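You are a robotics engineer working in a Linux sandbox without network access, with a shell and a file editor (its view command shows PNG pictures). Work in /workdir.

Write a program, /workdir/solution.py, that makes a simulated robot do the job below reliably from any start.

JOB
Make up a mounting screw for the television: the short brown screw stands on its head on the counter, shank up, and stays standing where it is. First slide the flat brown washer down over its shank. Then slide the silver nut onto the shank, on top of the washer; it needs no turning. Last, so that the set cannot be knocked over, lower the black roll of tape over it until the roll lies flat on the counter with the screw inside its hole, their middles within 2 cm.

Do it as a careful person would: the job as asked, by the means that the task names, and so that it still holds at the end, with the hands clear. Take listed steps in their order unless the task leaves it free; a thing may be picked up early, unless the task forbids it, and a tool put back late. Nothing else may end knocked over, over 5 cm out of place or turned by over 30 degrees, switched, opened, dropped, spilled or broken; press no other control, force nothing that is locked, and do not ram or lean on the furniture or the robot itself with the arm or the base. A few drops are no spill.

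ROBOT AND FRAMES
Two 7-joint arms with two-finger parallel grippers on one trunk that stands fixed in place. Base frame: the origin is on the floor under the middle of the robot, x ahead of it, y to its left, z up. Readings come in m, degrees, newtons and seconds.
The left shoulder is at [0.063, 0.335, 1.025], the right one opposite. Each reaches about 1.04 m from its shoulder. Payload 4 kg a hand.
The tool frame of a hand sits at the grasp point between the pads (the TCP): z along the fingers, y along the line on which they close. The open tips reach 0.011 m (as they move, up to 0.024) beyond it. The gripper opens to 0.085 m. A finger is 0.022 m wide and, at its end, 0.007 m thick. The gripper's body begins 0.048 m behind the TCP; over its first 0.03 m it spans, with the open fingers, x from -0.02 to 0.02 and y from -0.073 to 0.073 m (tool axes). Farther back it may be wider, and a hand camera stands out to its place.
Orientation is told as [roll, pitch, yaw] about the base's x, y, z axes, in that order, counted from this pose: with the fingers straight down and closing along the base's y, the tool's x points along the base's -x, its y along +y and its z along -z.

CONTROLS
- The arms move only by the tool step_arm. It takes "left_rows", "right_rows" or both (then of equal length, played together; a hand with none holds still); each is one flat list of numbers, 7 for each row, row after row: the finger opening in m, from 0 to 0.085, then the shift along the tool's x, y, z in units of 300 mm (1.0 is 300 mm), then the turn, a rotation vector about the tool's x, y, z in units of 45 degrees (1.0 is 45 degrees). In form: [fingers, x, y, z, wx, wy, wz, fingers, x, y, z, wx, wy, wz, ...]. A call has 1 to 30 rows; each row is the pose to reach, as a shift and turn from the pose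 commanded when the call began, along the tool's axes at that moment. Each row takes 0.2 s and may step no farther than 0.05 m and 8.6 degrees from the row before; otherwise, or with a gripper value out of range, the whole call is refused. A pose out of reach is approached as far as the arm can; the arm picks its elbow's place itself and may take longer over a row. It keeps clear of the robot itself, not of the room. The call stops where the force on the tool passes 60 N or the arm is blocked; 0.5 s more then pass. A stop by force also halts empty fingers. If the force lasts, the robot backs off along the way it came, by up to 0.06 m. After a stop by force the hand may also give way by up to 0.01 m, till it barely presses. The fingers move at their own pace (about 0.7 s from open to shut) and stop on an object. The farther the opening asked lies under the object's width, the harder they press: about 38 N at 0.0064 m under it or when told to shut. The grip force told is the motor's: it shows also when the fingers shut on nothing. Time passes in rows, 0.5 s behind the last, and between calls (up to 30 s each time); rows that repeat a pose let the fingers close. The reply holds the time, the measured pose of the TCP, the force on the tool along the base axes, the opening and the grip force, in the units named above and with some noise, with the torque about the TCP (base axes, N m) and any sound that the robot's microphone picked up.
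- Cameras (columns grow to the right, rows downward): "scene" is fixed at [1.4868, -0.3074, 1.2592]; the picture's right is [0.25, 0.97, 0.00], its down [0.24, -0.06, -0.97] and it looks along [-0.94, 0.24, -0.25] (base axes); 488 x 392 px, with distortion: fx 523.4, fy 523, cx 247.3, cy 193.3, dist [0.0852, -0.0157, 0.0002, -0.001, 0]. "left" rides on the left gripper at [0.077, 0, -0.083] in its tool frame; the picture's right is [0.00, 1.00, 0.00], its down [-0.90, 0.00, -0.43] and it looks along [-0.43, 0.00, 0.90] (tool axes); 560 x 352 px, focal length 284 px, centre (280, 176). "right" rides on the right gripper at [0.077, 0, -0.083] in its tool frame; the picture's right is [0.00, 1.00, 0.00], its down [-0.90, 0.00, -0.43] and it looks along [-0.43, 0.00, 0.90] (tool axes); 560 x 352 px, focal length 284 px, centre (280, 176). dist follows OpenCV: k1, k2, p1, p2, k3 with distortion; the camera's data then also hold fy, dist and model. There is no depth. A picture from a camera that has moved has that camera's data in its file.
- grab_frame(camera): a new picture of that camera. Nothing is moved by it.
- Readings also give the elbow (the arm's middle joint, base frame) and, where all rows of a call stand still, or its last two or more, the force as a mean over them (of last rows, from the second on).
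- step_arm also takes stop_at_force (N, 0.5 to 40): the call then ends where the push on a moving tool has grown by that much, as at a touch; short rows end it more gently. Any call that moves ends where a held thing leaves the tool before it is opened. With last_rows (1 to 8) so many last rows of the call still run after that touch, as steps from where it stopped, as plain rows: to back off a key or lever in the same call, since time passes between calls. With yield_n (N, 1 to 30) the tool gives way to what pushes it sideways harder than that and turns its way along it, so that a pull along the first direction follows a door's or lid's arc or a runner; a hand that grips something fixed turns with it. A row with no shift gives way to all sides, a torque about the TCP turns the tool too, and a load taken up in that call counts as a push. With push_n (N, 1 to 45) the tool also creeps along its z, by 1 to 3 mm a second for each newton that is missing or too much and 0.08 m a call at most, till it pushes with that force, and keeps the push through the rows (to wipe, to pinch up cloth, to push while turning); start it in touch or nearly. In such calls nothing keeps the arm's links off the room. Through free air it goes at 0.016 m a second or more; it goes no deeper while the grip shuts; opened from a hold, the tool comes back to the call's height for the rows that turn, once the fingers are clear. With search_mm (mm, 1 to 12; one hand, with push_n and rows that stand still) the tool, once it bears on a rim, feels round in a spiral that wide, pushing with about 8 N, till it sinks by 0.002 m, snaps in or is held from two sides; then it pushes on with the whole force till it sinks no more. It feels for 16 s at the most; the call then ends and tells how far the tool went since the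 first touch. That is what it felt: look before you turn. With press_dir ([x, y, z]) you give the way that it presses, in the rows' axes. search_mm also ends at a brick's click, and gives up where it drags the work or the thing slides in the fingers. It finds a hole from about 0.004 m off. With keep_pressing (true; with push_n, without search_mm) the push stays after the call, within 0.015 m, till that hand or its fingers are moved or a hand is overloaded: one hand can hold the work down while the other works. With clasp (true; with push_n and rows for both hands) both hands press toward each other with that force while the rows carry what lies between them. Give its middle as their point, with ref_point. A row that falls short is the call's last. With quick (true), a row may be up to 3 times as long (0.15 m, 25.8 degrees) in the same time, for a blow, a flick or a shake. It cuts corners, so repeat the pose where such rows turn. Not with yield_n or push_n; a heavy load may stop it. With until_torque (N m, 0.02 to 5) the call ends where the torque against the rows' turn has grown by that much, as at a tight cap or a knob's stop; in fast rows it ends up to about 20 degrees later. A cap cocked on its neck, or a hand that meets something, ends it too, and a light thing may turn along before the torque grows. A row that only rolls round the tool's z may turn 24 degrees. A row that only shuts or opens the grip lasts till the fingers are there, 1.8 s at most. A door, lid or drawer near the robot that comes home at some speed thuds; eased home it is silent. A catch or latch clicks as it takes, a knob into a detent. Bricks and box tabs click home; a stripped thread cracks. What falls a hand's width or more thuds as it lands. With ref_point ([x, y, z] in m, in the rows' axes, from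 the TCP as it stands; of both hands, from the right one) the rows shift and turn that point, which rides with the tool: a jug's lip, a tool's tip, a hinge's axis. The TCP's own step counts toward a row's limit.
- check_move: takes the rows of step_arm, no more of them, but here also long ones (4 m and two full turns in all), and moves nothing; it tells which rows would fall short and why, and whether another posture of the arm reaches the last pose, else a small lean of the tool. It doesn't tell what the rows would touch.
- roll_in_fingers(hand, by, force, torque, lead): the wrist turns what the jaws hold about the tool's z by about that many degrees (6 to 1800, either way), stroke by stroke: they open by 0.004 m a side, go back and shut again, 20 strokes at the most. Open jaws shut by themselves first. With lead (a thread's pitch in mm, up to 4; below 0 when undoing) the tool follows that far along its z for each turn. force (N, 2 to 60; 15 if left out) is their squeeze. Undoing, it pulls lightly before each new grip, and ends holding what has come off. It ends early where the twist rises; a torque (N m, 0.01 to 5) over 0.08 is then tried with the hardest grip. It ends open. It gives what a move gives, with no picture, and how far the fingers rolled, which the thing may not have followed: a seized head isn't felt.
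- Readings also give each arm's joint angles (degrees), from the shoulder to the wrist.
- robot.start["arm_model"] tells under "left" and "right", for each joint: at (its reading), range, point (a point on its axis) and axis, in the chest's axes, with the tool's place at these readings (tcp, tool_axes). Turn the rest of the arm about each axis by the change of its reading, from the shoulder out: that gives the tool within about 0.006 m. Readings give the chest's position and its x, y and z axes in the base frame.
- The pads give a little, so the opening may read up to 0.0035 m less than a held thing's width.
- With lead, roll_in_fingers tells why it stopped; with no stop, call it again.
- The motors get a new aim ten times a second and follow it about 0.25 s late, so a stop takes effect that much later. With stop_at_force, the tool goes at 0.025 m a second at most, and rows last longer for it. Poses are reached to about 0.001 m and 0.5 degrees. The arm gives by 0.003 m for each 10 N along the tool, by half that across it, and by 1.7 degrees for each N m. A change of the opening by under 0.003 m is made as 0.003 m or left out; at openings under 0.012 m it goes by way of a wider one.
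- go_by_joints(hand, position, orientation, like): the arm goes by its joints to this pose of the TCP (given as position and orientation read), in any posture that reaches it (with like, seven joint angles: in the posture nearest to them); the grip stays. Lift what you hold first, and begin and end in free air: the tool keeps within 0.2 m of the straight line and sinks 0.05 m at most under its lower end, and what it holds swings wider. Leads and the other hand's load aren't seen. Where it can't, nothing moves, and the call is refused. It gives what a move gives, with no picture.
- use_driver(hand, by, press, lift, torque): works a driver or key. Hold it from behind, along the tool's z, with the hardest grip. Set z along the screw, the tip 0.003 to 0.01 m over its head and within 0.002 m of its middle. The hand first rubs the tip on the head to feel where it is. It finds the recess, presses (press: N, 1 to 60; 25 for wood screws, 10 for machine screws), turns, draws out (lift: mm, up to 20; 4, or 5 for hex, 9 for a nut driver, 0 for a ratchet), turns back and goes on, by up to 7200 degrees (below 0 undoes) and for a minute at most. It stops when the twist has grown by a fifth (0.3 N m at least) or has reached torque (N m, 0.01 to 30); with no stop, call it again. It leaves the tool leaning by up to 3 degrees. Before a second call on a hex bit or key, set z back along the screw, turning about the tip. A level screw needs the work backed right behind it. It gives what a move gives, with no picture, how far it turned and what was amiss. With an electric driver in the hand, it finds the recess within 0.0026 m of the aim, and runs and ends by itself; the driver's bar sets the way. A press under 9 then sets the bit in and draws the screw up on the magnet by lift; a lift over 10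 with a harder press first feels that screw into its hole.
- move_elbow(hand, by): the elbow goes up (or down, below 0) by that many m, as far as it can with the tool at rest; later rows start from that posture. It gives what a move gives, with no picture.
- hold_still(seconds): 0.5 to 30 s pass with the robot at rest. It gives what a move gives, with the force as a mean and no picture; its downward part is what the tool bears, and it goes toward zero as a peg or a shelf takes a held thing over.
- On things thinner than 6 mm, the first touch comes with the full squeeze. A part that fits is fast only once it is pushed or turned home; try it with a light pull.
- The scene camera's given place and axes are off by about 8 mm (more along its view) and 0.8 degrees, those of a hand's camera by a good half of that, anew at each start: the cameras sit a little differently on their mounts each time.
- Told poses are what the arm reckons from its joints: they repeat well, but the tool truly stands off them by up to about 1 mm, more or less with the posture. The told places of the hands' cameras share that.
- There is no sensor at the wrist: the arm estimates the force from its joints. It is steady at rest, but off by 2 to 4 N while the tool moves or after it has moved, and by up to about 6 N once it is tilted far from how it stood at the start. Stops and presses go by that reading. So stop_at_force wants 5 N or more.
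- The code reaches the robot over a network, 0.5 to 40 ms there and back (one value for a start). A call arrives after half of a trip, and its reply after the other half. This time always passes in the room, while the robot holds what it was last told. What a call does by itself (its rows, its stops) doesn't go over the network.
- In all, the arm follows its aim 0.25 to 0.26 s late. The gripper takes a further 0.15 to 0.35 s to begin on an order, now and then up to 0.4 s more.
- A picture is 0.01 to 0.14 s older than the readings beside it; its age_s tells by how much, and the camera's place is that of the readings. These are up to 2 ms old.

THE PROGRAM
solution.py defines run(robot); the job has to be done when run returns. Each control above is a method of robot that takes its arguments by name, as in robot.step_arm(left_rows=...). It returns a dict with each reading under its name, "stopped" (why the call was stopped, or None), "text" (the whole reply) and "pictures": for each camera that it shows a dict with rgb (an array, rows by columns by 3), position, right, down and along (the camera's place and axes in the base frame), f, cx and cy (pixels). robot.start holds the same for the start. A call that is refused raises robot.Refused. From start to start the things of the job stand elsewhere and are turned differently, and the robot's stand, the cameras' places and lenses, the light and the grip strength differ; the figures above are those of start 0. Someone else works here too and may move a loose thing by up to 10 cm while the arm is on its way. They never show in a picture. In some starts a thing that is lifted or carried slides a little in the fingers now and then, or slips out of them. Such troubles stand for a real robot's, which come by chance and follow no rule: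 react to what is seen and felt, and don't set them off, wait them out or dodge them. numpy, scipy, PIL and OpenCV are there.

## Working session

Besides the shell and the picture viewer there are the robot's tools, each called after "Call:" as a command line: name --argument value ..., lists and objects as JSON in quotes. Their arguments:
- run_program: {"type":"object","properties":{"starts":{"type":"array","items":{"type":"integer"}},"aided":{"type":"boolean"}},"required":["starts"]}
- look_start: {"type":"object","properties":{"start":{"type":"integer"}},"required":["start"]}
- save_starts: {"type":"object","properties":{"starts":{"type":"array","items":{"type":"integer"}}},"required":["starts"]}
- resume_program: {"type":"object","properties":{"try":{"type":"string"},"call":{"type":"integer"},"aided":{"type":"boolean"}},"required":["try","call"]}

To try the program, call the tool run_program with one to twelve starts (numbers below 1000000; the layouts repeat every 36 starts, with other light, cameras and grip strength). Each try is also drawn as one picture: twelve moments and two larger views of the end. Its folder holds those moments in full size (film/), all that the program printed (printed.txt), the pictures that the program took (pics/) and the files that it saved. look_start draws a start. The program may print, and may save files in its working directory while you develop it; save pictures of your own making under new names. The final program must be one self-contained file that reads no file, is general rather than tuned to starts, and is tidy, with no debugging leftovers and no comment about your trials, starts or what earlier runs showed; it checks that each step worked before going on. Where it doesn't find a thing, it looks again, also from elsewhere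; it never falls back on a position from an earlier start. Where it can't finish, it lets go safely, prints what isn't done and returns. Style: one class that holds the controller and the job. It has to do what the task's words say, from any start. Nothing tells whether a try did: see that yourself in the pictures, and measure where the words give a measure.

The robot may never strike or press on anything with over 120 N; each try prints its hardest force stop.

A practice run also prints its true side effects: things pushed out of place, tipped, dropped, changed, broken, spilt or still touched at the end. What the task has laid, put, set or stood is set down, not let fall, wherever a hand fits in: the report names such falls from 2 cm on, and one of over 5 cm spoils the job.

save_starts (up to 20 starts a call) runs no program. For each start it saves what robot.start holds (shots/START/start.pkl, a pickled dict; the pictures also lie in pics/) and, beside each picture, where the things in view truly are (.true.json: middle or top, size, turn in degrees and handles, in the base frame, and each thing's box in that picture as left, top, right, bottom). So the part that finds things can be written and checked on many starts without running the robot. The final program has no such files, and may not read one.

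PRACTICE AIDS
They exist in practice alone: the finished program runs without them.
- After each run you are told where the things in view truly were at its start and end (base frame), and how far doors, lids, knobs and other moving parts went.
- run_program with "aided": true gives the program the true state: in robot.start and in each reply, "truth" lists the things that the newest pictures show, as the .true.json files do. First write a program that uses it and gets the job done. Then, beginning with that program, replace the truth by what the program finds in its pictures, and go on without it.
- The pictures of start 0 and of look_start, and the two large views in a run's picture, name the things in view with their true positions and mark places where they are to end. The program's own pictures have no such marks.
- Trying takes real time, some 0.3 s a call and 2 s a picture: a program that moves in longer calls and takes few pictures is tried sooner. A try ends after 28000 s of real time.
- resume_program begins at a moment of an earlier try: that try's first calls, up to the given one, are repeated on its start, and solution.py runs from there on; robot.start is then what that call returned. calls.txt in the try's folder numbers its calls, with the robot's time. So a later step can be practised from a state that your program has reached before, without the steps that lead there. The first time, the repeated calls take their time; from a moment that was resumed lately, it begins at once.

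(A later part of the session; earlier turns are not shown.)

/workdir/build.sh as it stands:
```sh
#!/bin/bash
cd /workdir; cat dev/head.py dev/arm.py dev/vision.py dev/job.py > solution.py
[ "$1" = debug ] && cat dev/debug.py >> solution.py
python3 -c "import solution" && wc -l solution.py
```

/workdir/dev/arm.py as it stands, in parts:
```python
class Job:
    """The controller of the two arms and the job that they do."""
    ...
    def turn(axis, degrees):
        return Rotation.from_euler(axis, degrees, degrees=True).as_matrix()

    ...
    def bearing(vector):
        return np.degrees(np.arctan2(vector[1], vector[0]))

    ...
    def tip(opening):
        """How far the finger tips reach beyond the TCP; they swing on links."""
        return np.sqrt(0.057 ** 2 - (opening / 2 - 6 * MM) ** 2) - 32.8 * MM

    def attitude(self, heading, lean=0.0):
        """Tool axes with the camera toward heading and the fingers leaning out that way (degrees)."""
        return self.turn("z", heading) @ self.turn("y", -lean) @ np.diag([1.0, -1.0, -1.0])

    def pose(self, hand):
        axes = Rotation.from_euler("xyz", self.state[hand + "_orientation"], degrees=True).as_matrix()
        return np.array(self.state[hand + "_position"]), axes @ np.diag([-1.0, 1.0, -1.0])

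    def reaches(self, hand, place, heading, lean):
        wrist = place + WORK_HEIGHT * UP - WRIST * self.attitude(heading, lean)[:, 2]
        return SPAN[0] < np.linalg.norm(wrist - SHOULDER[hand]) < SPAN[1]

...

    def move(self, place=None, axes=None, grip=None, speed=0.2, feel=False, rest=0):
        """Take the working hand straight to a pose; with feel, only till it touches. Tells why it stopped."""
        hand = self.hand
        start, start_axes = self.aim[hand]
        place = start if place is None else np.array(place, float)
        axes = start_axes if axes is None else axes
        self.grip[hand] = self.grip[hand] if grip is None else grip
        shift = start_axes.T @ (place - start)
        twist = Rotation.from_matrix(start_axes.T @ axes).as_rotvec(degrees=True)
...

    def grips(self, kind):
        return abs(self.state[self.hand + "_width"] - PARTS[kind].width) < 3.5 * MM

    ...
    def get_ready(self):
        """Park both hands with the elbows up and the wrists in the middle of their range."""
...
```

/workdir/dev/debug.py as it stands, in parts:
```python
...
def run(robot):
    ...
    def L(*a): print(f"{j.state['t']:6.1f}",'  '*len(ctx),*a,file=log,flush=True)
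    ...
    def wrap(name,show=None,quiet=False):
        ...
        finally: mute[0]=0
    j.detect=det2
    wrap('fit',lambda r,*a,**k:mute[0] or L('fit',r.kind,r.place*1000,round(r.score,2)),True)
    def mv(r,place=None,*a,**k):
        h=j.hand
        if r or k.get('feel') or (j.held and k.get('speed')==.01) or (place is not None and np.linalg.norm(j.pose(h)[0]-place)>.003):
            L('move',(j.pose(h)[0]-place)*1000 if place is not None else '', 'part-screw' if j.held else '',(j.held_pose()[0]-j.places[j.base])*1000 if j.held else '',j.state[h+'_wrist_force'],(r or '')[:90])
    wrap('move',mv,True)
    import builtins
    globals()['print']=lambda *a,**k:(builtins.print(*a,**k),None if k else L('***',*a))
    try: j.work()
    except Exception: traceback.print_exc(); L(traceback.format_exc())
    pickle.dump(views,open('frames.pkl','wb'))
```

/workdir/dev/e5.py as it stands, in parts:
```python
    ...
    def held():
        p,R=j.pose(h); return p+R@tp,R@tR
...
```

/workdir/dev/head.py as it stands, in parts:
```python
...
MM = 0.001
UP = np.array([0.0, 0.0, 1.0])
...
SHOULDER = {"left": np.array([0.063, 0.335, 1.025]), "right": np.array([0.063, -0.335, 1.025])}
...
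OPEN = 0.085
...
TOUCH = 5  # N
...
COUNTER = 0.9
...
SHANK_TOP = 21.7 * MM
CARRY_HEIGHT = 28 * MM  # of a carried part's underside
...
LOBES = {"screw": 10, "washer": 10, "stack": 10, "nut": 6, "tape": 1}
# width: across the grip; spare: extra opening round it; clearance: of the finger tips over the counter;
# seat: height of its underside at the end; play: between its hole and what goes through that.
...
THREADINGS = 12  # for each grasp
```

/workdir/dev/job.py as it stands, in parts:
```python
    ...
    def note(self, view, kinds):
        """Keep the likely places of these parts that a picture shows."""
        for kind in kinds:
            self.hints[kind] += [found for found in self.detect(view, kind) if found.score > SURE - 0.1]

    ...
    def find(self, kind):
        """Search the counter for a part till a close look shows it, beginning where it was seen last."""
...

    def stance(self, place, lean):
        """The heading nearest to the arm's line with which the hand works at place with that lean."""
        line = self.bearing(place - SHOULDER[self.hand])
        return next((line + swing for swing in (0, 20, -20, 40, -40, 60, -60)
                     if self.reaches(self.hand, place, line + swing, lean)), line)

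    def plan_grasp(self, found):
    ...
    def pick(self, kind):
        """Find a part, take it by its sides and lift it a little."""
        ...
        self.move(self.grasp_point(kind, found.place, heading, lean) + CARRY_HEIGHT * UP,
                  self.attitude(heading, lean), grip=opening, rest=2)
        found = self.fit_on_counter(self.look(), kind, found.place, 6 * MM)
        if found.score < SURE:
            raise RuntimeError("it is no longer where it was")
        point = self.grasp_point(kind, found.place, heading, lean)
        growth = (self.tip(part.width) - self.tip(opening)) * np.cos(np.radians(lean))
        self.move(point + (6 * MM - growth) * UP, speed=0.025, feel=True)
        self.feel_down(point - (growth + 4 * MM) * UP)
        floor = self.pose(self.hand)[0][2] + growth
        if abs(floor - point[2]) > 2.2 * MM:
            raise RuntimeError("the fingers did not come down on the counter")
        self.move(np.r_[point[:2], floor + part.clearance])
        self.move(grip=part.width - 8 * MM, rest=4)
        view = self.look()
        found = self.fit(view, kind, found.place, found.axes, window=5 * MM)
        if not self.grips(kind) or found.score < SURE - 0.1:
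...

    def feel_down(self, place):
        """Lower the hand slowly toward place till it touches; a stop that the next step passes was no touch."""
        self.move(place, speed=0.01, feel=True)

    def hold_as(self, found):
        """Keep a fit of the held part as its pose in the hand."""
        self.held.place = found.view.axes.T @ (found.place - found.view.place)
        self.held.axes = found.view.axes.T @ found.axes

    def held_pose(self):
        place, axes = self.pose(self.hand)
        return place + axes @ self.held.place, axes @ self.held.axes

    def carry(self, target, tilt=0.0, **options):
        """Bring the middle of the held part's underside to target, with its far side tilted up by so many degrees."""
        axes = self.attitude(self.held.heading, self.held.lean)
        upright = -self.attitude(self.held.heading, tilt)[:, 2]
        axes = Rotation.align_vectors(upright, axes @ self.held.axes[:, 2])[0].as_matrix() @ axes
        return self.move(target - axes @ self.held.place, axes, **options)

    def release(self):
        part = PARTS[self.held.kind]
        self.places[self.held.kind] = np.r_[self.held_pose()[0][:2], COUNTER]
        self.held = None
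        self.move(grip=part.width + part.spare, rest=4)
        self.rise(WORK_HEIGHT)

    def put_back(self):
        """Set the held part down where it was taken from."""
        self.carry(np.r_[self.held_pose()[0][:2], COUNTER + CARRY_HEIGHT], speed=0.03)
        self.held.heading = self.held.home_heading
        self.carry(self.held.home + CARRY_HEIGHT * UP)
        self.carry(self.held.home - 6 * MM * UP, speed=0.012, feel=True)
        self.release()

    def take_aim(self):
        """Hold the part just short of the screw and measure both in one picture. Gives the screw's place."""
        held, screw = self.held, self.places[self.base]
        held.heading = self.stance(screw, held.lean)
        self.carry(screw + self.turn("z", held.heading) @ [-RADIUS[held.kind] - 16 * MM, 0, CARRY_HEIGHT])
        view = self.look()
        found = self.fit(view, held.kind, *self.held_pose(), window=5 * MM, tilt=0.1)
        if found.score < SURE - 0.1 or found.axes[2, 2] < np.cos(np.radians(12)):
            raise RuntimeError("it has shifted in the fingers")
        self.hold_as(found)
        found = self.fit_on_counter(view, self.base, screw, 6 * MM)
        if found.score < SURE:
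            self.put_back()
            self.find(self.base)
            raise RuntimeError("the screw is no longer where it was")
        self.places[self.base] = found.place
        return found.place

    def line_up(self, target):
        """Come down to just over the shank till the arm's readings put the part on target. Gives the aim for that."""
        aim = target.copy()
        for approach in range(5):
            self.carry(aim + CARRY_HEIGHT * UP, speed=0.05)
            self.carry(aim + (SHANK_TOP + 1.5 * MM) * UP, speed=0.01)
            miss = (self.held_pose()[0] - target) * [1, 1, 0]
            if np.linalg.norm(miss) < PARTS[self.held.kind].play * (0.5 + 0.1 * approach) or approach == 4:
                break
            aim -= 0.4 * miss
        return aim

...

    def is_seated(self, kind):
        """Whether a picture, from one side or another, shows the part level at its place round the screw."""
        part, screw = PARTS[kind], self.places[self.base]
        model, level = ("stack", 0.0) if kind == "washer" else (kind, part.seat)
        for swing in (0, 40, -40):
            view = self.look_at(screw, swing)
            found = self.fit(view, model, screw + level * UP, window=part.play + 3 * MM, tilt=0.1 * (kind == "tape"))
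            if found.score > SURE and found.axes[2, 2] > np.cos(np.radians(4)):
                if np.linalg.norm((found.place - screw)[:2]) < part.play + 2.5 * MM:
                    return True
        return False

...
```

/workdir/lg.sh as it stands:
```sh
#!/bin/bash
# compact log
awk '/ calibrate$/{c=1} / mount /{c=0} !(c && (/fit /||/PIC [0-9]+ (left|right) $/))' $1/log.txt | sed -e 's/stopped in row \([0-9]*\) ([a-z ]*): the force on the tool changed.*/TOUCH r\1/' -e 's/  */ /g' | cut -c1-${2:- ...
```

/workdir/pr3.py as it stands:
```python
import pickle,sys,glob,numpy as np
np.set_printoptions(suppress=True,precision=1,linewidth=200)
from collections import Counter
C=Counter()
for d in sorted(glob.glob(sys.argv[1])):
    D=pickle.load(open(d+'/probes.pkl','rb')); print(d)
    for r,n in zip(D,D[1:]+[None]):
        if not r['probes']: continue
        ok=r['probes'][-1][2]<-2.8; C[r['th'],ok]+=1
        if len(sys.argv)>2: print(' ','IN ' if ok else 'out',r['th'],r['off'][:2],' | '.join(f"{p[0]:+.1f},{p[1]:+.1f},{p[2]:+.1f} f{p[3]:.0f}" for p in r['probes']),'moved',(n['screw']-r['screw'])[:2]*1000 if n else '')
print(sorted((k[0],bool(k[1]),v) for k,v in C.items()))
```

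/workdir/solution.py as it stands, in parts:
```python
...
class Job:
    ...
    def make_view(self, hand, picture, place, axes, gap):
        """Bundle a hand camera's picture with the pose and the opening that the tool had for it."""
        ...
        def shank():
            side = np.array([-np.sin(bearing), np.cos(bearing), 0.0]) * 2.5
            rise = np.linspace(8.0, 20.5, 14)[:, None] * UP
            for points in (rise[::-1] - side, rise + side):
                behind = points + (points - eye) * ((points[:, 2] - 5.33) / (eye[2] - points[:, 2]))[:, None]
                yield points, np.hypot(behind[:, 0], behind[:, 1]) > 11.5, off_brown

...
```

```bash
cd /workdir && python3 pr3.py 'runs/014_start2' v; for s in 15 3; do echo == $s; ./lg.sh runs/014_start$s | sed -n '/held/,$p' | grep -v -e "take_aim" -e "fit washer.* 0\.[0-3]" | head -62; done
```

```text
runs/014_start2
  IN  18 [0 0] -1.8,+0.5,+3.5 f1 | -0.8,+0.5,-0.2 f2 | +0.7,+0.4,-0.2 f4 | +0.6,+0.6,-2.0 f-0 | +0.4,-0.2,-5.2 f-0 moved [ 0.7 -0.1]
  IN  25 [ 0.  -0.5] -0.8,-0.6,+3.9 f0 | -1.3,-0.9,-0.5 f3 | +2.0,-0.9,-0.4 f5 | +1.4,-0.9,-3.6 f-1 | +0.5,-0.3,-5.2 f0 moved [ 0.5 -0.5]
  IN  12 [0 0] -1.6,+0.5,+3.8 f-2 | -0.7,-0.1,-0.1 f3 | +0.4,-0.0,+0.1 f3 | +1.2,-0.1,-2.8 f-0 | +0.1,-0.1,-5.3 f-0 moved [ 0.1 -0. ]
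  IN  18 [0.  0.5] -1.2,+0.6,+4.6 f-0 | -0.6,+0.2,+0.2 f3 | +0.8,+0.7,-1.7 f1 | +0.9,+1.2,-1.7 f1 | +0.5,+0.0,-4.8 f2 moved [0.7 0.5]
  IN  25 [0 0] -1.1,-0.2,+4.5 f-1 | -0.5,-0.2,-0.3 f0 | +0.5,-0.2,-0.6 f2 | +0.5,+0.6,-3.1 f1 | +0.6,-0.4,-4.3 f-0 moved [0.6 0. ]
  IN  12 [ 0.  -0.5] -1.9,+0.3,+3.5 f1 | -0.6,-0.2,-0.0 f3 | +1.2,-0.1,-0.3 f5 | +0.7,-1.1,-2.9 f-0 | +0.4,-1.0,-5.1 f0 moved [ 0.3 -0.5]
  IN  18 [0 0] -2.0,-0.0,+3.5 f-1 | -1.2,-0.3,-0.3 f2 | +0.8,-0.4,-0.2 f5 | +1.4,+0.1,-3.1 f0 | +0.1,+0.3,-4.3 f0 moved [ 0.6 -0. ]
  IN  25 [0.  0.5] -1.1,+1.2,+4.0 f0 | -0.7,+0.0,-0.4 f3 | +1.3,+0.7,-0.4 f6 | +0.9,+0.1,-3.1 f-1 | +0.1,+0.5,-4.5 f-1 moved [0.3 0.5]
  IN  12 [0 0] -1.8,-0.1,+3.4 f0 | -0.9,-0.1,-0.2 f3 | +1.1,-0.0,+0.1 f5 | +1.7,+0.5,+0.2 f6 | +0.6,-0.1,-5.5 f1 moved [0.3 0.1]
  out 18 [ 0.  -0.5] -1.8,+0.1,+3.7 f-0 | -1.4,-0.0,-0.2 f2 | +1.4,-0.4,+0.1 f5 | +1.5,-0.3,-0.2 f6 | +0.9,-0.6,-0.3 f1 moved [ 1.6 -1.2]
  IN  25 [0 0] -1.4,+0.1,+2.9 f2 | -0.9,+0.1,-1.0 f3 | +1.0,-0.2,-0.7 f4 | +0.6,-0.0,-2.4 f1 | +0.6,-0.2,-4.4 f2 moved [ 0.7 -0.2]
  out 12 [0.  0.5] -1.0,+0.8,+3.8 f1 | -1.8,+0.3,-0.5 f2 | +1.6,-0.2,-0.1 f5 | +0.8,+0.2,-0.3 f6 | +1.1,+0.2,-0.3 f10 moved 
[(12, False, 1), (12, True, 3), (18, False, 1), (18, True, 3), (25, True, 4)]
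== 15
 71.6 held [-0.14 -0.03 24.2 ] tilt [0. 0.] w 0.0265 22.2
 75.1 PIC 13 left {'washer': ([0.506, 0.268, 0.928], 0)}
 75.1 fit washer [505.1 268.14 926.9 ] 1.0
 75.1 held [-0.17 0. 24.2 ] tilt [-0.83 0. ] w 0.0265 22.2
 75.1 fit screw [534.07 263.61 899.52] 1.0
 85.7 move [-0.42 -0.31 -0.8 ] part-screw [ 0.02 -0.45 16.9 ] [1.2, 0.4, 0.5] 
 87.2 move [ 0.26 0.08 -0.2 ] part-screw [ 0.36 -0.46 26.5 ] [1.5, 1.9, 0.7] 
 88.9 PIC 14 left {'washer': ([0.506, 0.268, 0.929], 1)}
 88.9 fit washer [505.53 267.94 927.9 ] 1.0
 88.9 held [-0.17 0.02 24.2 ] tilt [-0.27 0.27] w 0.0265 21.7
 88.9 fit screw [534.58 263.31 899.56] 1.0
 101.3 move [ 0.01 -0.3 -1. ] part-screw [ 0.31 -1.04 16.71] [-0.1, -3.0, 1.5] 
 102.8 move [0.12 0.58 0.1 ] part-screw [ 0.49 -0.65 26.81] [-0.8, -1.9, 0.9] 
 104.6 PIC 15 left {'washer': ([0.507, 0.268, 0.929], 1), 'screw': ([0.536, 0.263, 0.911], 0)}
 104.6 fit washer [506.41 267.65 927.71] 1.0
 104.6 held [-0.1 0.02 24.2 ] tilt [-0.72 0.68] w 0.0265 22.2
 104.6 fit screw [535.15 262.66 899.7 ] 1.0
 113.4 move [ 0.16 -0.06 -0.59] part-screw [ 0.49 -0.27 17.11] [2.2, -0.7, 0.5] 
 114.9 move [-0.34 0.25 -0.49] part-screw [ 0.13 -0.18 26.21] [3.1, -1.3, 1.9] 
 116.7 PIC 16 left {'washer': ([0.507, 0.267, 0.929], 1)}
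 116.7 fit washer [506.09 266.5 927.11] 1.0
 116.7 held [-0.09 0.01 24.2 ] tilt [-0.01 0.35] w 0.0265 22.1
 116.7 fit screw [535.66 262.45 899.51] 1.0
 127.3 move [ 0.15 0.26 -0.79] part-screw [ 0.69 0.66 16.91] [0.6, -0.7, 1.4] 
 128.8 move [-0.16 -0.67 -0.19] part-screw [ 0.63 -0.04 26.51] [0.7, -0.3, 1.5] 
 130.6 PIC 17 left {'washer': ([0.508, 0.267, 0.929], 0), 'screw': ([0.537, 0.263, 0.911], 0)}
 130.6 fit washer [507.1 266.91 927.31] 1.0
 130.6 held [-0.09 0.01 24.2 ] tilt [-0.34 -0.06] w 0.0265 22.0
 130.6 fit screw [536.04 262.58 899.66] 1.0
 142.6 move [ 0.12 -0.53 -0.09] part-screw [ 0.64 -0.69 17.61] [-0.4, -2.1, -1.3] 
 144.2 move [-0.13 -0.1 -0.79] part-screw [ 0.68 -0.9 25.91] [1.8, -1.8, -0.2] 
 145.9 PIC 18 left {'washer': ([0.508, 0.267, 0.929], 1), 'screw': ([0.538, 0.262, 0.911], 0)}
 145.9 fit washer [507.59 266.7 927.61] 1.0
 145.9 held [-0.08 -0.01 24.2 ] tilt [-0.33 0.32] w 0.0265 21.8
 145.9 fit screw [536.68 262.13 899.6 ] 1.0
 156.2 move [-0.55 -0.44 -0.39] part-screw [-0.22 -1.2 17.31] [0.6, -1.2, 2.5] 
 157.8 move [ 0.1 0.1 -0.29] part-screw [-0.12 -1.3 26.41] [0.3, -2.3, 1.4] 
 159.5 PIC 19 left {'screw': ([0.538, 0.261, 0.911], 0)}
 159.5 fit washer [507.76 266.43 927.81] 1.0
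 159.5 held [-0.07 -0.01 24.2 ] tilt [-0.02 0.49] w 0.0265 21.9
 159.5 fit screw [537.18 261.05 899.6 ] 1.0
 170.4 move [-0.53 -0.05 0.01] part-screw [-0.13 -0.31 17.71] [1.1, -0.6, 0.1] 
 171.9 move [0.39 0.21 0.21] part-screw [ 0.31 -0.32 26.91] [0.7, -2.2, -0.4] 
 173.8 PIC 20 left {'washer': ([0.509, 0.266, 0.929], 1)}
 173.8 fit washer [508.47 265.53 927.91] 1.0
 173.8 held [-0.06 -0.01 24.2 ] tilt [-0.15 0.49] w 0.0265 22.0
 173.8 fit screw [537.41 261.16 899.52] 1.0
 185.9 move [-0.28 0.26 0.41] part-screw [ 0.23 0.57 18.11] [-0.5, -3.1, 0.7] 
 187.4 move [ 0.06 -0.08 -0.59] part-screw [ 0.37 0.36 26.11] [0.1, -2.5, 0.9] 
 189.1 PIC 21 left {'washer': ([0.51, 0.266, 0.929], 1), 'screw': ([0.539, 0.262, 0.911], 0)}
 189.1 fit washer [508.76 266.01 927.61] 1.0
 189.1 held [-0.03 0.01 24.2 ] tilt [-0.25 0.37] w 0.0265 22.4
 189.1 fit screw [538.26 261.61 899.64] 1.0
 197.8 move [ 0.11 -0.28 -0.69] part-screw [ 0.57 -0.49 17.01] [-0.5, -1.9, 2.3] 
 199.3 move [0.03 0.25 0.01] part-screw [ 0.67 -0.35 26.71] [1.5, -1.9, 1.4] 
 201.0 PIC 22 left {'screw': ([0.54, 0.262, 0.911], 0)}
 201.0 fit washer [509.23 265.96 927.91] 1.0
 201.0 held [-0.03 0. 24.2 ] tilt [-0.16 0.27] w 0.0265 21.9
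 201.0 fit screw [538.72 261.39 899.6 ] 1.0
 211.7 move [-0.27 0.04 -1.89] part-screw [ 0.07 -0.63 15.81] [1.4, -1.5, -0.2] 
 213.2 move [ 0.07 0.21 -0.09] part-screw [ 0.22 -0.54 26.61] [2.2, -1.1, 0.4] 
 214.9 PIC 23 left {'washer': ([0.511, 0.266, 0.929], 13), 'screw': ([0.54, 0.261, 0.911], 0)}
== 3
 71.3 held [-0.2 -0.02 24.3 ] tilt [0. 0.] w 0.0259 25.4
 75.2 PIC 13 right {'washer': ([0.496, -0.146, 0.929], 0)}
 75.2 fit washer [ 496.11 -145.21 927.9 ] 1.0
 75.2 held [-0.23 -0.02 24.3 ] tilt [0.07 0.57] w 0.0259 24.7
 75.2 fit screw [ 523.05 -133.5 900.39] 1.0
 85.9 move [-0.07 -0.33 -1.4 ] part-screw [ 0.29 -0.26 16.3 ] [-0.6, 0.5, 0.1] 
 87.4 move [-0.09 0.09 -0.4 ] part-screw [ 0.23 -0.24 26.3 ] [-0.6, -0.3, -0.4] 
 89.1 PIC 14 right {'washer': ([0.497, -0.146, 0.929], 14), 'screw': ([0.526, -0.133, 0.911], 0)}
 89.1 *** ERR it has shifted in the fingers
 90.9 PIC 15 right 
 90.9 Traceback (most recent call last):
 File "solution.py", line 762, in run
 try: j.work()
 ~~~~~~^^
 File "solution.py", line 789, in _work
 ~~~~~~~~~~~~~^^
 File "solution.py", line 736, in g
 try: r=f(*a,**k)
 ~^^^^^^^^
 raise RuntimeError("it has shifted in the fingers")
RuntimeError: it has shifted in the fingers
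```

```bash
cd /workdir && grep -rhoa "stopped in row[^\"]*line[^\"]*" runs/00[1-8]*/printed.txt | sed 's/row [0-9]*//' | sort | uniq -c | sort -rn | head -3 | cut -c1-400
python3 - <<'EOF'
s=open('dev/arm.py').read()
old=s[s.index('    def move(self'):s.index('    def grips(self')]
new='''    def follow(self, poses, feel=False):
        """Take the working hand through poses, one for each row; with feel, only till it touches."""
        hand = self.hand
        start, start_axes = self.aim[hand]
        rows = []
        for place, axes in poses:
            twist = Rotation.from_matrix(start_axes.T @ axes).as_rotvec(degrees=True)
            rows += [self.grip[hand], *(start_axes.T @ (place - start) / 0.3).tolist(), *(twist / 45).tolist()]
        options = {"stop_at_force": TOUCH} if feel else {}
        self.state.update(self.robot.step_arm(**{hand + "_rows": rows}, **options))
        stopped = self.state["stopped"] or ""
        reached, reached_axes = self.pose(hand)
        place, axes = poses[-1]
        if "row's line" in stopped:
            way = place - start
            place = start + way * np.clip((reached - start) @ way / max(way @ way, 1e-12), 0, 1)
        elif stopped or np.linalg.norm(reached - place) > 4 * MM:
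            place, axes = reached, reached_axes
        else:
            place = place + 0.3 * (reached - place) * [1, 1, 0]
        self.aim[hand] = place, axes
        if self.held and ("left the tool" in stopped or not self.grips(self.held.kind)):
            self.places[self.held.kind] = np.r_[self.held_pose()[0][:2], COUNTER]
            self.held = None
            raise RuntimeError("it slipped out of the fingers")

    def move(self, place=None, axes=None, grip=None, speed=0.2, feel=False, rest=0):
        """Take the working hand straight to a pose, and let it rest there for so many rows."""
        start, start_axes = self.aim[self.hand]
        shift = np.zeros(3) if place is None else place - start
        twist = Rotation.from_matrix(np.eye(3) if axes is None else axes @ start_axes.T).as_rotvec()
        if grip is not None:
            self.grip[self.hand] = grip
        count = max(np.linalg.norm(shift) / (0.2 * speed), np.degrees(np.linalg.norm(twist)) / 8)
        count = int(np.clip(np.ceil(count), 1, 30 - rest))
        shares = np.r_[np.arange(1, count + 1) / count, np.ones(rest)]
        self.follow([(start + share * shift, Rotation.from_rotvec(share * twist).as_matrix() @ start_axes)
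                     for share in shares], feel)

'''
open('dev/arm.py','w').write(s.replace(old,new))

s=open('dev/job.py').read()
old=s[s.index('    def carry(self'):s.index('    def release(self')]
new='''    def carrying_pose(self, target, tilt=0.0):
        """The tool's pose with the middle of the held part's underside at target and its far side tilted up."""
        axes = self.attitude(self.held.heading, self.held.lean)
        upright = -self.attitude(self.held.heading, tilt)[:, 2]
        axes = Rotation.align_vectors(upright, axes @ self.held.axes[:, 2])[0].as_matrix() @ axes
        return target - axes @ self.held.place, axes

    def carry(self, target, tilt=0.0, **options):
        self.move(*self.carrying_pose(target, tilt), **options)

'''
s=s.replace(old,new)
old=s[s.index('    def line_up(self'):s.index('    def is_seated(self')]
new='''    def enter(self, tip, entry):
        """Lead the held part's hole onto the tip of the shank. Tells whether it went on."""
        ahead = self.turn("z", self.held.heading)[:, 0]
        rows, *columns = np.transpose(entry)
        path = zip(*(np.interp(np.arange(rows[-1] + 1), rows, column) for column in columns))
        poses = [self.carrying_pose(tip + (x * ahead + z * UP) * MM, tilt) for x, z, tilt in path]
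        self.move(*poses[0], speed=0.06)
        self.follow(poses[1:])
        return self.held_pose()[0][2] < tip[2] - 1.2 * MM

    def thread(self):
        """Lower the held part over the screw till it rests on its seat, and let go of it there."""
        part = PARTS[self.held.kind]
        for attempt in range(THREADINGS):
            screw = self.take_aim()
            # Later attempts spiral out round the measured place.
            spiral = self.turn("z", 137.5 * attempt) @ [0.6 * part.play * np.sqrt(max(attempt - 1, 0)), 0, 0]
            entered = self.enter(screw + spiral + SHANK_TOP * UP, part.entry)
            over = np.r_[self.held_pose()[0][:2], COUNTER]
            if entered:
                for _ in range(2):
                    self.carry(over + (part.seat - 3 * MM) * UP, speed=0.008, feel=True)
                    if self.held_pose()[0][2] < COUNTER + part.seat + 2.5 * MM:
                        self.release()
                        return
            self.carry(over + CARRY_HEIGHT * UP, speed=0.02)
        raise RuntimeError("it does not go over the shank")

'''
s=s.replace(old,new)
s=s.replace('''    def stance(self, place, lean):
        """The heading nearest to the arm's line with which the hand works at place with that lean."""
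        line = self.bearing(place - SHOULDER[self.hand])
        return next((line + swing for swing in (0, 20, -20, 40, -40, 60, -60)
                     if self.reaches(self.hand, place, line + swing, lean)), line)
''','''    def stance(self, place, *leans):
        """The heading nearest to the arm's line with which the hand works at place with these leans."""
        line = self.bearing(place - SHOULDER[self.hand])
        return next((line + swing for swing in (0, 20, -20, 40, -40, 60, -60)
                     if all(self.reaches(self.hand, place, line + swing, lean) for lean in leans)), line)
''')
s=s.replace("held.heading = self.stance(screw, held.lean)","held.heading = self.stance(screw, *(held.lean + tilt for *_, tilt in PARTS[held.kind].entry))")
old=s[s.index('    def feel_down(self'):s.index('    def hold_as(self')]
s=s.replace(old,'').replace("self.feel_down(point - (growth + 4 * MM) * UP)","self.move(point - (growth + 4 * MM) * UP, speed=0.01, feel=True)")
open('dev/job.py','w').write(s)

h=open('dev/head.py').read()
old=h[h.index('# width: across'):h.index('SURE =')]
new='''# Ways onto the shank's tip, as (row, mm ahead of it, mm over it, degrees of tilt). The washer's hole has less play
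# than the arm has scatter, so it is hooked over the tip at a slant and then levelled, which centres it.
STRAIGHT = ((0, 0.0, 5.0, 0), (4, 0.0, -2.5, 0), (5, 0.0, -2.5, 0))
HOOKED = ((0, -1.3, 5.0, 25), (4, -1.3, -1.0, 25), (8, 1.0, -1.6, 25), (15, 0.8, -2.2, 8), (18, 0.6, -2.5, 0))
# width: across the grip; spare: extra opening round it; clearance: of the finger tips over the counter;
# seat: height of its underside at the end; play: between its hole and what goes through that.
PARTS = {
    "washer": SimpleNamespace(
        width=26.0 * MM, spare=8 * MM, clearance=-0.5 * MM, seat=5.3 * MM, play=0.4 * MM, entry=HOOKED),
    "nut": SimpleNamespace(
        width=16.6 * MM, spare=11 * MM, clearance=1.6 * MM, seat=8.3 * MM, play=1.3 * MM, entry=STRAIGHT),
    "tape": SimpleNamespace(
        width=61.0 * MM, spare=20 * MM, clearance=3.0 * MM, seat=0.0, play=3.0 * MM, entry=STRAIGHT),
}
'''
open('dev/head.py','w').write(h.replace(old,new))

d=open('dev/debug.py').read()
old=d[d.index('    def mv(r'):d.index('    import builtins')]
new='''    fo=j.follow
    def follow(poses,feel=False):
        h=j.hand; place=poses[-1][0]; held=j.held
        try: fo(poses,feel)
        finally:
            r=j.state['stopped']
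            if r or feel or 'enter' in ctx or np.linalg.norm(j.pose(h)[0]-place)>.003 or (held and not j.held):
                L('move',(j.pose(h)[0]-place)*1000, 'part-screw' if j.held else '',(j.held_pose()[0]-j.places[j.base])*1000 if j.held else '',j.state[h+'_wrist_force'],j.state[h+'_width'],(r or '')[:90])
    j.follow=follow
    wrap('enter',lambda r,*a:L('entered',r))
'''
open('dev/debug.py','w').write(d.replace(old,new))
EOF
cat > dev/exp4.py <<'EOF'

def _work(self):
    for hand in SHOULDER:
        view = self.make_view(hand, self.robot.start["pictures"][hand], *self.pose(hand), OPEN)
        self.note(view, ["screw", *PARTS])
    self.get_ready()
    self.find("screw")
    data=[]; k=0
    try:
      while k<16:
        k+=1
        try:
            if not self.held: self.pick('washer')
            screw=self.take_aim(); h=self.hand; H=self.turn('z',self.held.heading)
            off=self.turn('z',k*135)@[0.7,0,0]
            rnd=dict(screw=screw,t=self.state['t'],held=dict(vars(self.held)),probes=[],th=25,off=off); data.append(rnd)
            ok=self.enter(screw+H@off*MM+SHANK_TOP*UP,HOOKED)
            rnd['probes'].append(np.r_[(self.held_pose()[0]-screw-SHANK_TOP*UP)@H*1000,self.state[h+'_wrist_force'][2]])
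            self.carry(self.held_pose()[0]*[1,1,0]+(COUNTER+SHANK_TOP+5*MM)*UP,speed=.01)
        except RuntimeError as e:
            print('ERR',e)
            if not self.held: break
            self.put_back()
    except LookupError as e: print(e)
    finally: pickle.dump(data,open('probes.pkl','wb'))
Job.work=_work
EOF
sed -i 's/\[2\]<-2.8/[2]<-1.2/' pr3.py
./build.sh debug; cat dev/exp4.py >> solution.py
```

```text
      1 stopped in  (right hand): the force on the tool changed by as much as was asked; the commanded pose now lies on the row's line, as far along as the tool got [] 145.8
      1 stopped in  (left hand): the force on the tool changed by as much as was asked; the commanded pose now lies on the row's line, as far along as the tool got [] 96.7
      1 stopped in  (left hand): the force on the tool changed by as much as was asked; the commanded pose now lies on the row's line, as far along as the tool got [] 84.1
778 solution.py
```

Call:
run_program --starts '[15,2,3,5,7]' --aided true

```text
start 15: the program ran to its end; ended at 211 s after 146 calls; force stops 0; side effects: washer is still touched; picture: runs/015_start15/film.png
truly, at the start (base frame, m): tube washer middle [0.607, 0.196, 0.901], turned -104.0 degrees; tube screw middle [0.535, 0.264, 0.911], turned -90.0 degrees; nut middle [0.529, -0.128, 0.904], turned -42.0 degrees; insulating tape middle [0.643, -0.105, 0.909], turned -157.0 degrees; counter front strip top [0.51, 0.075, 0.9], turned -90.0 degrees
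truly, at the end (base frame, m): tube washer middle [0.544, 0.263, 0.928], turned -99.0 degrees; tube screw middle [0.544, 0.263, 0.911], turned -89.0 degrees; nut middle [0.529, -0.128, 0.904], turned -42.0 degrees; insulating tape middle [0.643, -0.105, 0.909], turned -157.0 degrees; counter front strip top [0.51, 0.075, 0.9], turned -90.0 degrees; cross-head screwdriver middle [0.876, 0.33, 0.913], turned 16.0 degrees; flat screwdriver middle [0.827, 0.437, 0.912], turned 32.0 degrees; black rag middle [0.904, 0.153, 0.91], its own corners [[0.748, 0.168, 0.903], [0.897, 0.004, 0.903], [1.063, 0.16, 0.901], [0.903, 0.204, 0.908]], 60% lying open; enamel mug middle [0.47, -0.555, 0.94], turned 180.0 degrees; water bottle middle [0.59, -0.555, 1.006], turned -90.0 degrees

start 2: the program ran to its end; ended at 212 s after 146 calls; force stops 0; side effects: washer is still touched; picture: runs/015_start2/film.png
truly, at the start (base frame, m): tube washer middle [0.411, 0.263, 0.901], turned 173.0 degrees; tube screw middle [0.481, 0.197, 0.911], turned -90.0 degrees; nut middle [0.444, -0.028, 0.904], turned -172.0 degrees; insulating tape middle [0.807, -0.236, 0.909], turned -132.0 degrees; counter front strip top [0.51, 0.025, 0.9], turned -90.0 degrees
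truly, at the end (base frame, m): tube washer middle [0.494, 0.193, 0.928], turned 178.0 degrees; tube screw middle [0.494, 0.193, 0.911], turned -96.0 degrees; insulating tape middle [0.807, -0.236, 0.909], turned -132.0 degrees; counter front strip top [0.51, 0.025, 0.9], turned -90.0 degrees; cross-head screwdriver middle [0.876, 0.28, 0.913], turned 16.0 degrees; flat screwdriver middle [0.827, 0.387, 0.912], turned 32.0 degrees; lid middle [0.59, -0.605, 1.11], turned -90.0 degrees; enamel mug middle [0.47, -0.605, 0.94], turned 180.0 degrees; black rag middle [0.904, 0.103, 0.91], its own corners [[0.748, 0.118, 0.903], [0.897, -0.046, 0.903], [1.063, 0.11, 0.901], [0.903, 0.154, 0.908]], 60% lying open; water bottle middle [0.59, -0.605, 1.006], turned -90.0 degrees; kettle lid middle [0.478, -0.755, 1.037], turned 180.0 degrees

start 3: the program ran to its end; ended at 213 s after 146 calls; force stops 0; side effects: washer is still touched; picture: runs/015_start3/film.png
truly, at the start (base frame, m): tube washer middle [0.475, 0.081, 0.901], turned -25.0 degrees; tube screw middle [0.523, -0.134, 0.911], turned -90.0 degrees; nut middle [0.584, -0.184, 0.904], turned -19.0 degrees; insulating tape middle [0.744, -0.365, 0.909], turned -94.0 degrees; counter front strip top [0.51, -0.025, 0.9], turned -90.0 degrees; cross-head screwdriver middle [0.876, 0.23, 0.913], turned 16.0 degrees; flat screwdriver middle [0.827, 0.337, 0.912], turned 32.0 degrees; black rag middle [0.904, 0.053, 0.91], its own corners [[0.748, 0.068, 0.903], [0.897, -0.096, 0.903], [1.063, 0.06, 0.901], [0.903, 0.104, 0.908]], 60% lying open; lid middle [0.59, -0.655, 1.11], turned -90.0 degrees
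truly, at the end (base frame, m): tube washer middle [0.541, -0.128, 0.928], turned -28.0 degrees; tube screw middle [0.541, -0.128, 0.911], turned -93.0 degrees; nut middle [0.584, -0.184, 0.904], turned -19.0 degrees; insulating tape middle [0.744, -0.365, 0.909], turned -94.0 degrees; counter front strip top [0.51, -0.025, 0.9], turned -90.0 degrees; black rag middle [0.904, 0.053, 0.91], its own corners [[0.748, 0.068, 0.903], [0.897, -0.096, 0.903], [1.063, 0.06, 0.901], [0.903, 0.104, 0.908]], 60% lying open; cross-head screwdriver middle [0.876, 0.23, 0.913], turned 16.0 degrees

start 5: the program ran to its end; ended at 217 s after 147 calls; force stops 0; side effects: washer is still touched; picture: runs/015_start5/film.png
truly, at the start (base frame, m): tube washer middle [0.525, 0.129, 0.901], turned 63.0 degrees; tube screw middle [0.415, -0.045, 0.911], turned -90.0 degrees; nut middle [0.42, -0.305, 0.904], turned -41.0 degrees; insulating tape middle [0.672, -0.377, 0.909], turned -7.0 degrees; counter front strip top [0.46, -0.025, 0.9], turned -90.0 degrees; lid middle [0.54, -0.655, 1.11], turned -90.0 degrees; water bottle middle [0.54, -0.655, 1.006], turned -90.0 degrees; enamel mug middle [0.42, -0.655, 0.94], turned 180.0 degrees; steel parts dish middle [0.7, -0.6, 0.921], turned -90.0 degrees; kettle lid middle [0.428, -0.805, 1.037], turned 180.0 degrees; stove kettle middle [0.445, -0.805, 1.012], turned 180.0 degrees; cross-head screwdriver middle [0.826, 0.23, 0.913], turned 16.0 degrees
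truly, at the end (base frame, m): tube washer middle [0.42, -0.053, 0.928], turned 43.0 degrees; tube screw middle [0.42, -0.052, 0.911], turned -89.0 degrees; nut middle [0.42, -0.305, 0.904], turned -41.0 degrees; insulating tape middle [0.672, -0.377, 0.909], turned -7.0 degrees; counter front strip top [0.46, -0.025, 0.9], turned -90.0 degrees; enamel mug middle [0.42, -0.655, 0.94], turned 180.0 degrees; water bottle middle [0.54, -0.655, 1.006], turned -90.0 degrees; cross-head screwdriver middle [0.826, 0.23, 0.913], turned 16.0 degrees; kettle lid middle [0.428, -0.805, 1.037], turned 180.0 degrees; black rag middle [0.854, 0.053, 0.91], its own corners [[0.698, 0.068, 0.903], [0.847, -0.095, 0.903], [1.013, 0.06, 0.901], [0.853, 0.104, 0.908]], 60% lying open

start 7: the program ran to its end; ended at 169 s after 118 calls; force stops 0; side effects: none; picture: runs/015_start7/film.png
truly, at the start (base frame, m): tube washer middle [0.409, -0.074, 0.901], turned -69.0 degrees; tube screw middle [0.505, -0.042, 0.911], turned -90.0 degrees; nut middle [0.598, -0.124, 0.904], turned 146.0 degrees; insulating tape middle [0.823, -0.313, 0.909], turned 34.0 degrees; counter front strip top [0.51, -0.025, 0.9], turned -90.0 degrees
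truly, at the end (base frame, m): tube washer middle [0.493, -0.037, 0.905], turned -11.0 degrees; tube screw middle [0.511, -0.037, 0.911], turned -82.0 degrees; nut middle [0.598, -0.124, 0.904], turned 146.0 degrees; insulating tape middle [0.823, -0.313, 0.909], turned 34.0 degrees; counter front strip top [0.51, -0.025, 0.9], turned -90.0 degrees; cross-head screwdriver middle [0.876, 0.23, 0.913], turned 16.0 degrees; black rag middle [0.904, 0.053, 0.91], its own corners [[0.748, 0.068, 0.903], [0.897, -0.096, 0.903], [1.063, 0.06, 0.901], [0.903, 0.104, 0.908]], 60% lying open
ERR it slipped out of the fingers
```

```bash
cd /workdir && python3 pr3.py 'runs/015_*' v
```

```text
runs/015_start15
  out 25 [-0.5  0.5] -0.1,+0.3,-0.4 f5 moved [0.6 0.1]
  out 25 [-0.  -0.7] +0.8,-0.5,+0.0 f6 moved [ 0.8 -0.5]
  IN  25 [0.5 0.5] +1.2,+0.3,-2.3 f2 moved [1.  0.3]
  IN  25 [-0.7  0. ] -0.1,-0.3,-1.7 f2 moved [-0.3  0. ]
  IN  25 [ 0.5 -0.5] +0.9,-0.6,-2.4 f3 moved [ 0.7 -0.4]
  IN  25 [0.  0.7] +0.3,+1.2,-2.4 f1 moved [0.4 0.5]
  out 25 [-0.5 -0.5] -0.1,-0.6,-0.1 f6 moved [ 0.9 -0.2]
  IN  25 [ 0.7 -0. ] +1.6,-0.3,-1.4 f-1 moved [ 0.8 -0.2]
  IN  25 [-0.5  0.5] -0.4,+0.4,-1.6 f1 moved [0.1 0.1]
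  out 25 [ 0.  -0.7] +0.5,-0.7,+0.0 f6 moved [ 0.6 -0.6]
  IN  25 [0.5 0.5] +1.6,+0.9,-1.5 f2 moved [0.9 0.5]
  out 25 [-0.7  0. ] +0.3,-0.1,+0.0 f3 moved [ 0.1 -0.2]
  IN  25 [ 0.5 -0.5] +1.0,-0.4,-2.3 f-0 moved [ 0.7 -0.4]
  IN  25 [-0.   0.7] +0.5,+0.1,-2.2 f2 moved [0.2 0.4]
  out 25 [-0.5 -0.5] -0.3,-0.5,+0.1 f5 moved [ 0.8 -0.3]
  IN  25 [ 0.7 -0. ] +0.2,-0.4,-2.2 f0 moved 
runs/015_start2
  out 25 [-0.5  0.5] +0.5,+0.4,+0.4 f7 moved [ 1.3 -0.3]
  out 25 [-0.  -0.7] +0.7,-0.5,+0.2 f6 moved [ 0.9 -0.6]
  out 25 [0.5 0.5] +1.7,-0.4,+0.4 f6 moved [ 0.4 -0.6]
  out 25 [-0.7  0. ] -0.1,-0.0,+0.3 f5 moved [ 1.3 -0.3]
  IN  25 [ 0.5 -0.5] +1.0,-0.4,-2.4 f-1 moved [ 0.5 -0.4]
  IN  25 [0.  0.7] +0.2,+0.4,-2.8 f-0 moved [0.4 0.6]
  out 25 [-0.5 -0.5] +0.5,-0.4,+0.2 f5 moved [ 1.1 -0.7]
  IN  25 [ 0.7 -0. ] +1.3,-0.3,-2.5 f1 moved [ 0.5 -0.3]
  out 25 [-0.5  0.5] +0.3,-0.1,+0.3 f7 moved [ 1.1 -0.1]
  IN  25 [ 0.  -0.7] +0.2,-1.1,-2.7 f0 moved [ 0.6 -0.7]
  IN  25 [0.5 0.5] +1.0,+0.4,-3.0 f0 moved [0.9 0. ]
  out 25 [-0.7  0. ] +0.6,+0.3,+0.3 f7 moved [0.6 0.1]
  IN  25 [ 0.5 -0.5] +0.1,-0.8,-3.2 f-1 moved [ 0.5 -0.6]
  IN  25 [-0.   0.7] +0.7,+0.6,-2.9 f0 moved [0.3 0.6]
  out 25 [-0.5 -0.5] +0.3,-0.5,+0.2 f5 moved [ 1.3 -0.3]
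  IN  25 [ 0.7 -0. ] +1.1,-0.2,-2.6 f-2 moved 
runs/015_start3
  out 25 [-0.5  0.5] -0.6,+0.7,-0.0 f4 moved [0.9 0.5]
  IN  25 [-0.  -0.7] +0.8,-0.8,-2.4 f0 moved [ 1.5 -0.4]
  IN  25 [0.5 0.5] +1.5,+0.8,-1.8 f-0 moved [1.7 1.1]
  IN  25 [-0.7  0. ] -0.3,+0.1,-2.4 f0 moved [0.6 0.3]
  IN  25 [ 0.5 -0.5] +0.9,-1.1,-1.8 f-2 moved [ 1.7 -0.1]
  IN  25 [0.  0.7] +0.3,+0.7,-2.0 f0 moved [0.5 0.6]
  out 25 [-0.5 -0.5] -0.6,-0.5,+0.3 f2 moved [ 0.9 -0.1]
  IN  25 [ 0.7 -0. ] +1.1,+0.1,-2.2 f0 moved [1.4 0.9]
  IN  25 [-0.5  0.5] -0.3,+0.3,-2.8 f-0 moved [0.4 0.7]
  IN  25 [ 0.  -0.7] +0.4,-1.0,-2.3 f-0 moved [ 1.3 -0.2]
  IN  25 [0.5 0.5] +1.2,+0.4,-2.0 f-1 moved [1.  0.8]
  out 25 [-0.7  0. ] +0.3,+0.3,+0.2 f4 moved [1.1 0.4]
  IN  25 [ 0.5 -0.5] +0.8,-0.6,-2.2 f1 moved [1.8 0.1]
  IN  25 [-0.   0.7] +0.6,+0.4,-1.5 f-0 moved [0.9 0.6]
  out 25 [-0.5 -0.5] +0.4,-0.1,+0.1 f4 moved [0.9 0. ]
  IN  25 [ 0.7 -0. ] +1.1,+0.1,-2.1 f0 moved 
runs/015_start5
  IN  25 [-0.5  0.5] +0.3,-0.2,-2.3 f1 moved [ 0.  -0.1]
  IN  25 [-0.  -0.7] +0.3,-1.3,-2.2 f0 moved [ 0.1 -0.7]
  IN  25 [0.5 0.5] +1.2,+0.3,-2.4 f-0 moved [ 0.7 -0.3]
  out 25 [-0.7  0. ] -0.6,-0.1,+0.4 f4 moved [ 0.8 -0.6]
  IN  25 [ 0.5 -0.5] +0.7,-1.3,-2.1 f1 moved [-0.1 -0.7]
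  IN  25 [0.  0.7] -0.2,+0.1,-2.1 f1 moved [0.3 0.1]
  out 25 [-0.5 -0.5] +0.3,-1.0,+0.2 f6 moved [ 0.1 -1. ]
  out 25 [ 0.7 -0. ] +1.1,+0.2,+0.2 f5 moved [ 0.3 -0.2]
  out 25 [-0.5  0.5] -0.5,-0.0,+0.4 f5 moved [ 0.8 -0.5]
  out 25 [ 0.  -0.7] +0.6,-0.7,+0.3 f5 moved [ 0.1 -0.7]
  out 25 [0.5 0.5] +0.6,+0.2,+0.5 f4 moved [ 0.3 -0. ]
  out 25 [-0.7  0. ] -0.4,+0.0,+0.4 f4 moved [ 0.7 -0.9]
  out 25 [ 0.5 -0.5] +1.2,-0.5,+0.4 f5 moved [ 0.3 -0.6]
  IN  25 [-0.   0.7] +0.6,+0.6,-2.1 f1 moved [ 0.5 -0. ]
  out 25 [-0.5 -0.5] -0.1,-0.9,+0.5 f5 moved [-0.3 -0.3]
  out 25 [ 0.7 -0. ] +1.5,+0.0,+0.6 f6 moved 
runs/015_start7
  out 25 [-0.5  0.5] +0.1,+1.4,+0.2 f4 moved [0.1 0.6]
  IN  25 [-0.  -0.7] +0.9,-0.8,-1.6 f1 moved [ 0.8 -0. ]
  IN  25 [0.5 0.5] +1.7,+1.3,-3.4 f0 moved [0.8 1. ]
  IN  25 [-0.7  0. ] +0.2,-0.1,-2.4 f0 moved [0.2 0.3]
  IN  25 [ 0.5 -0.5] +0.6,-1.7,-1.4 f0 moved [ 1.  -0.3]
  IN  25 [0.  0.7] +0.1,+0.7,-2.4 f1 moved [-0.3  1.1]
  out 25 [-0.5 -0.5] -0.5,-0.5,+0.3 f6 moved [0.7 0. ]
  IN  25 [ 0.7 -0. ] +1.5,+0.4,-2.3 f-0 moved [1.4 1.1]
  IN  25 [-0.5  0.5] -0.2,+0.9,-2.1 f-1 moved [-0.4  0.8]
  IN  25 [ 0.  -0.7] +0.4,-0.6,-2.6 f-0 moved [1.3 0.2]
[(25, False, 30), (25, True, 44)]
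```

```bash
cd /workdir && cat > dev/exp5.py <<'EOF'

VAR={
 'A25':((0,-2,4,25),(3,-2,0.5,25),(8,1.0,-0.1,25),(12,1.8,-0.6,15),(16,2.4,-1.6,5),(19,1.0,-2.8,0)),
 'B35':((0,-2,4,35),(3,-2,0.5,35),(8,1.0,-0.2,35),(14,2.0,-0.7,15),(18,2.5,-1.6,5),(21,1.0,-2.8,0)),
 'C25low':((0,-1.5,4,25),(3,-1.5,-0.4,25),(8,1.5,-0.8,25),(12,2.3,-1.0,15),(16,2.8,-1.8,5),(19,1.0,-2.8,0)),
}
def _work(self):
    for hand in SHOULDER:
        view = self.make_view(hand, self.robot.start["pictures"][hand], *self.pose(hand), OPEN)
        self.note(view, ["screw", *PARTS])
    self.get_ready()
    self.find("screw")
    data=[]; k=0; names=list(VAR)
    PARTS['washer'].entry=VAR[max(names,key=lambda n:VAR[n][0][3])]
    try:
      while k<18:
        k+=1
        try:
            if not self.held: self.pick('washer')
            screw=self.take_aim(); h=self.hand; H=self.turn('z',self.held.heading)
            off=self.turn('z',k*135)@[0.6,0,0]; th=names[k%len(names)]
            rnd=dict(screw=screw,t=self.state['t'],held=dict(vars(self.held)),probes=[],th=th,off=off); data.append(rnd)
            ok=self.enter(screw+H@off*MM+SHANK_TOP*UP,VAR[th])
            rnd['probes'].append(np.r_[(self.held_pose()[0]-screw-SHANK_TOP*UP)@H*1000,self.state[h+'_wrist_force'][2]])
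            self.carry(self.held_pose()[0]*[1,1,0]+(COUNTER+SHANK_TOP+5*MM)*UP,speed=.01)
        except RuntimeError as e:
            print('ERR',e)
            if not self.held: break
            self.put_back()
    except LookupError as e: print(e)
    finally: pickle.dump(data,open('probes.pkl','wb'))
Job.work=_work
EOF
./build.sh debug; cat dev/exp5.py >> solution.py
```

```text
778 solution.py
```

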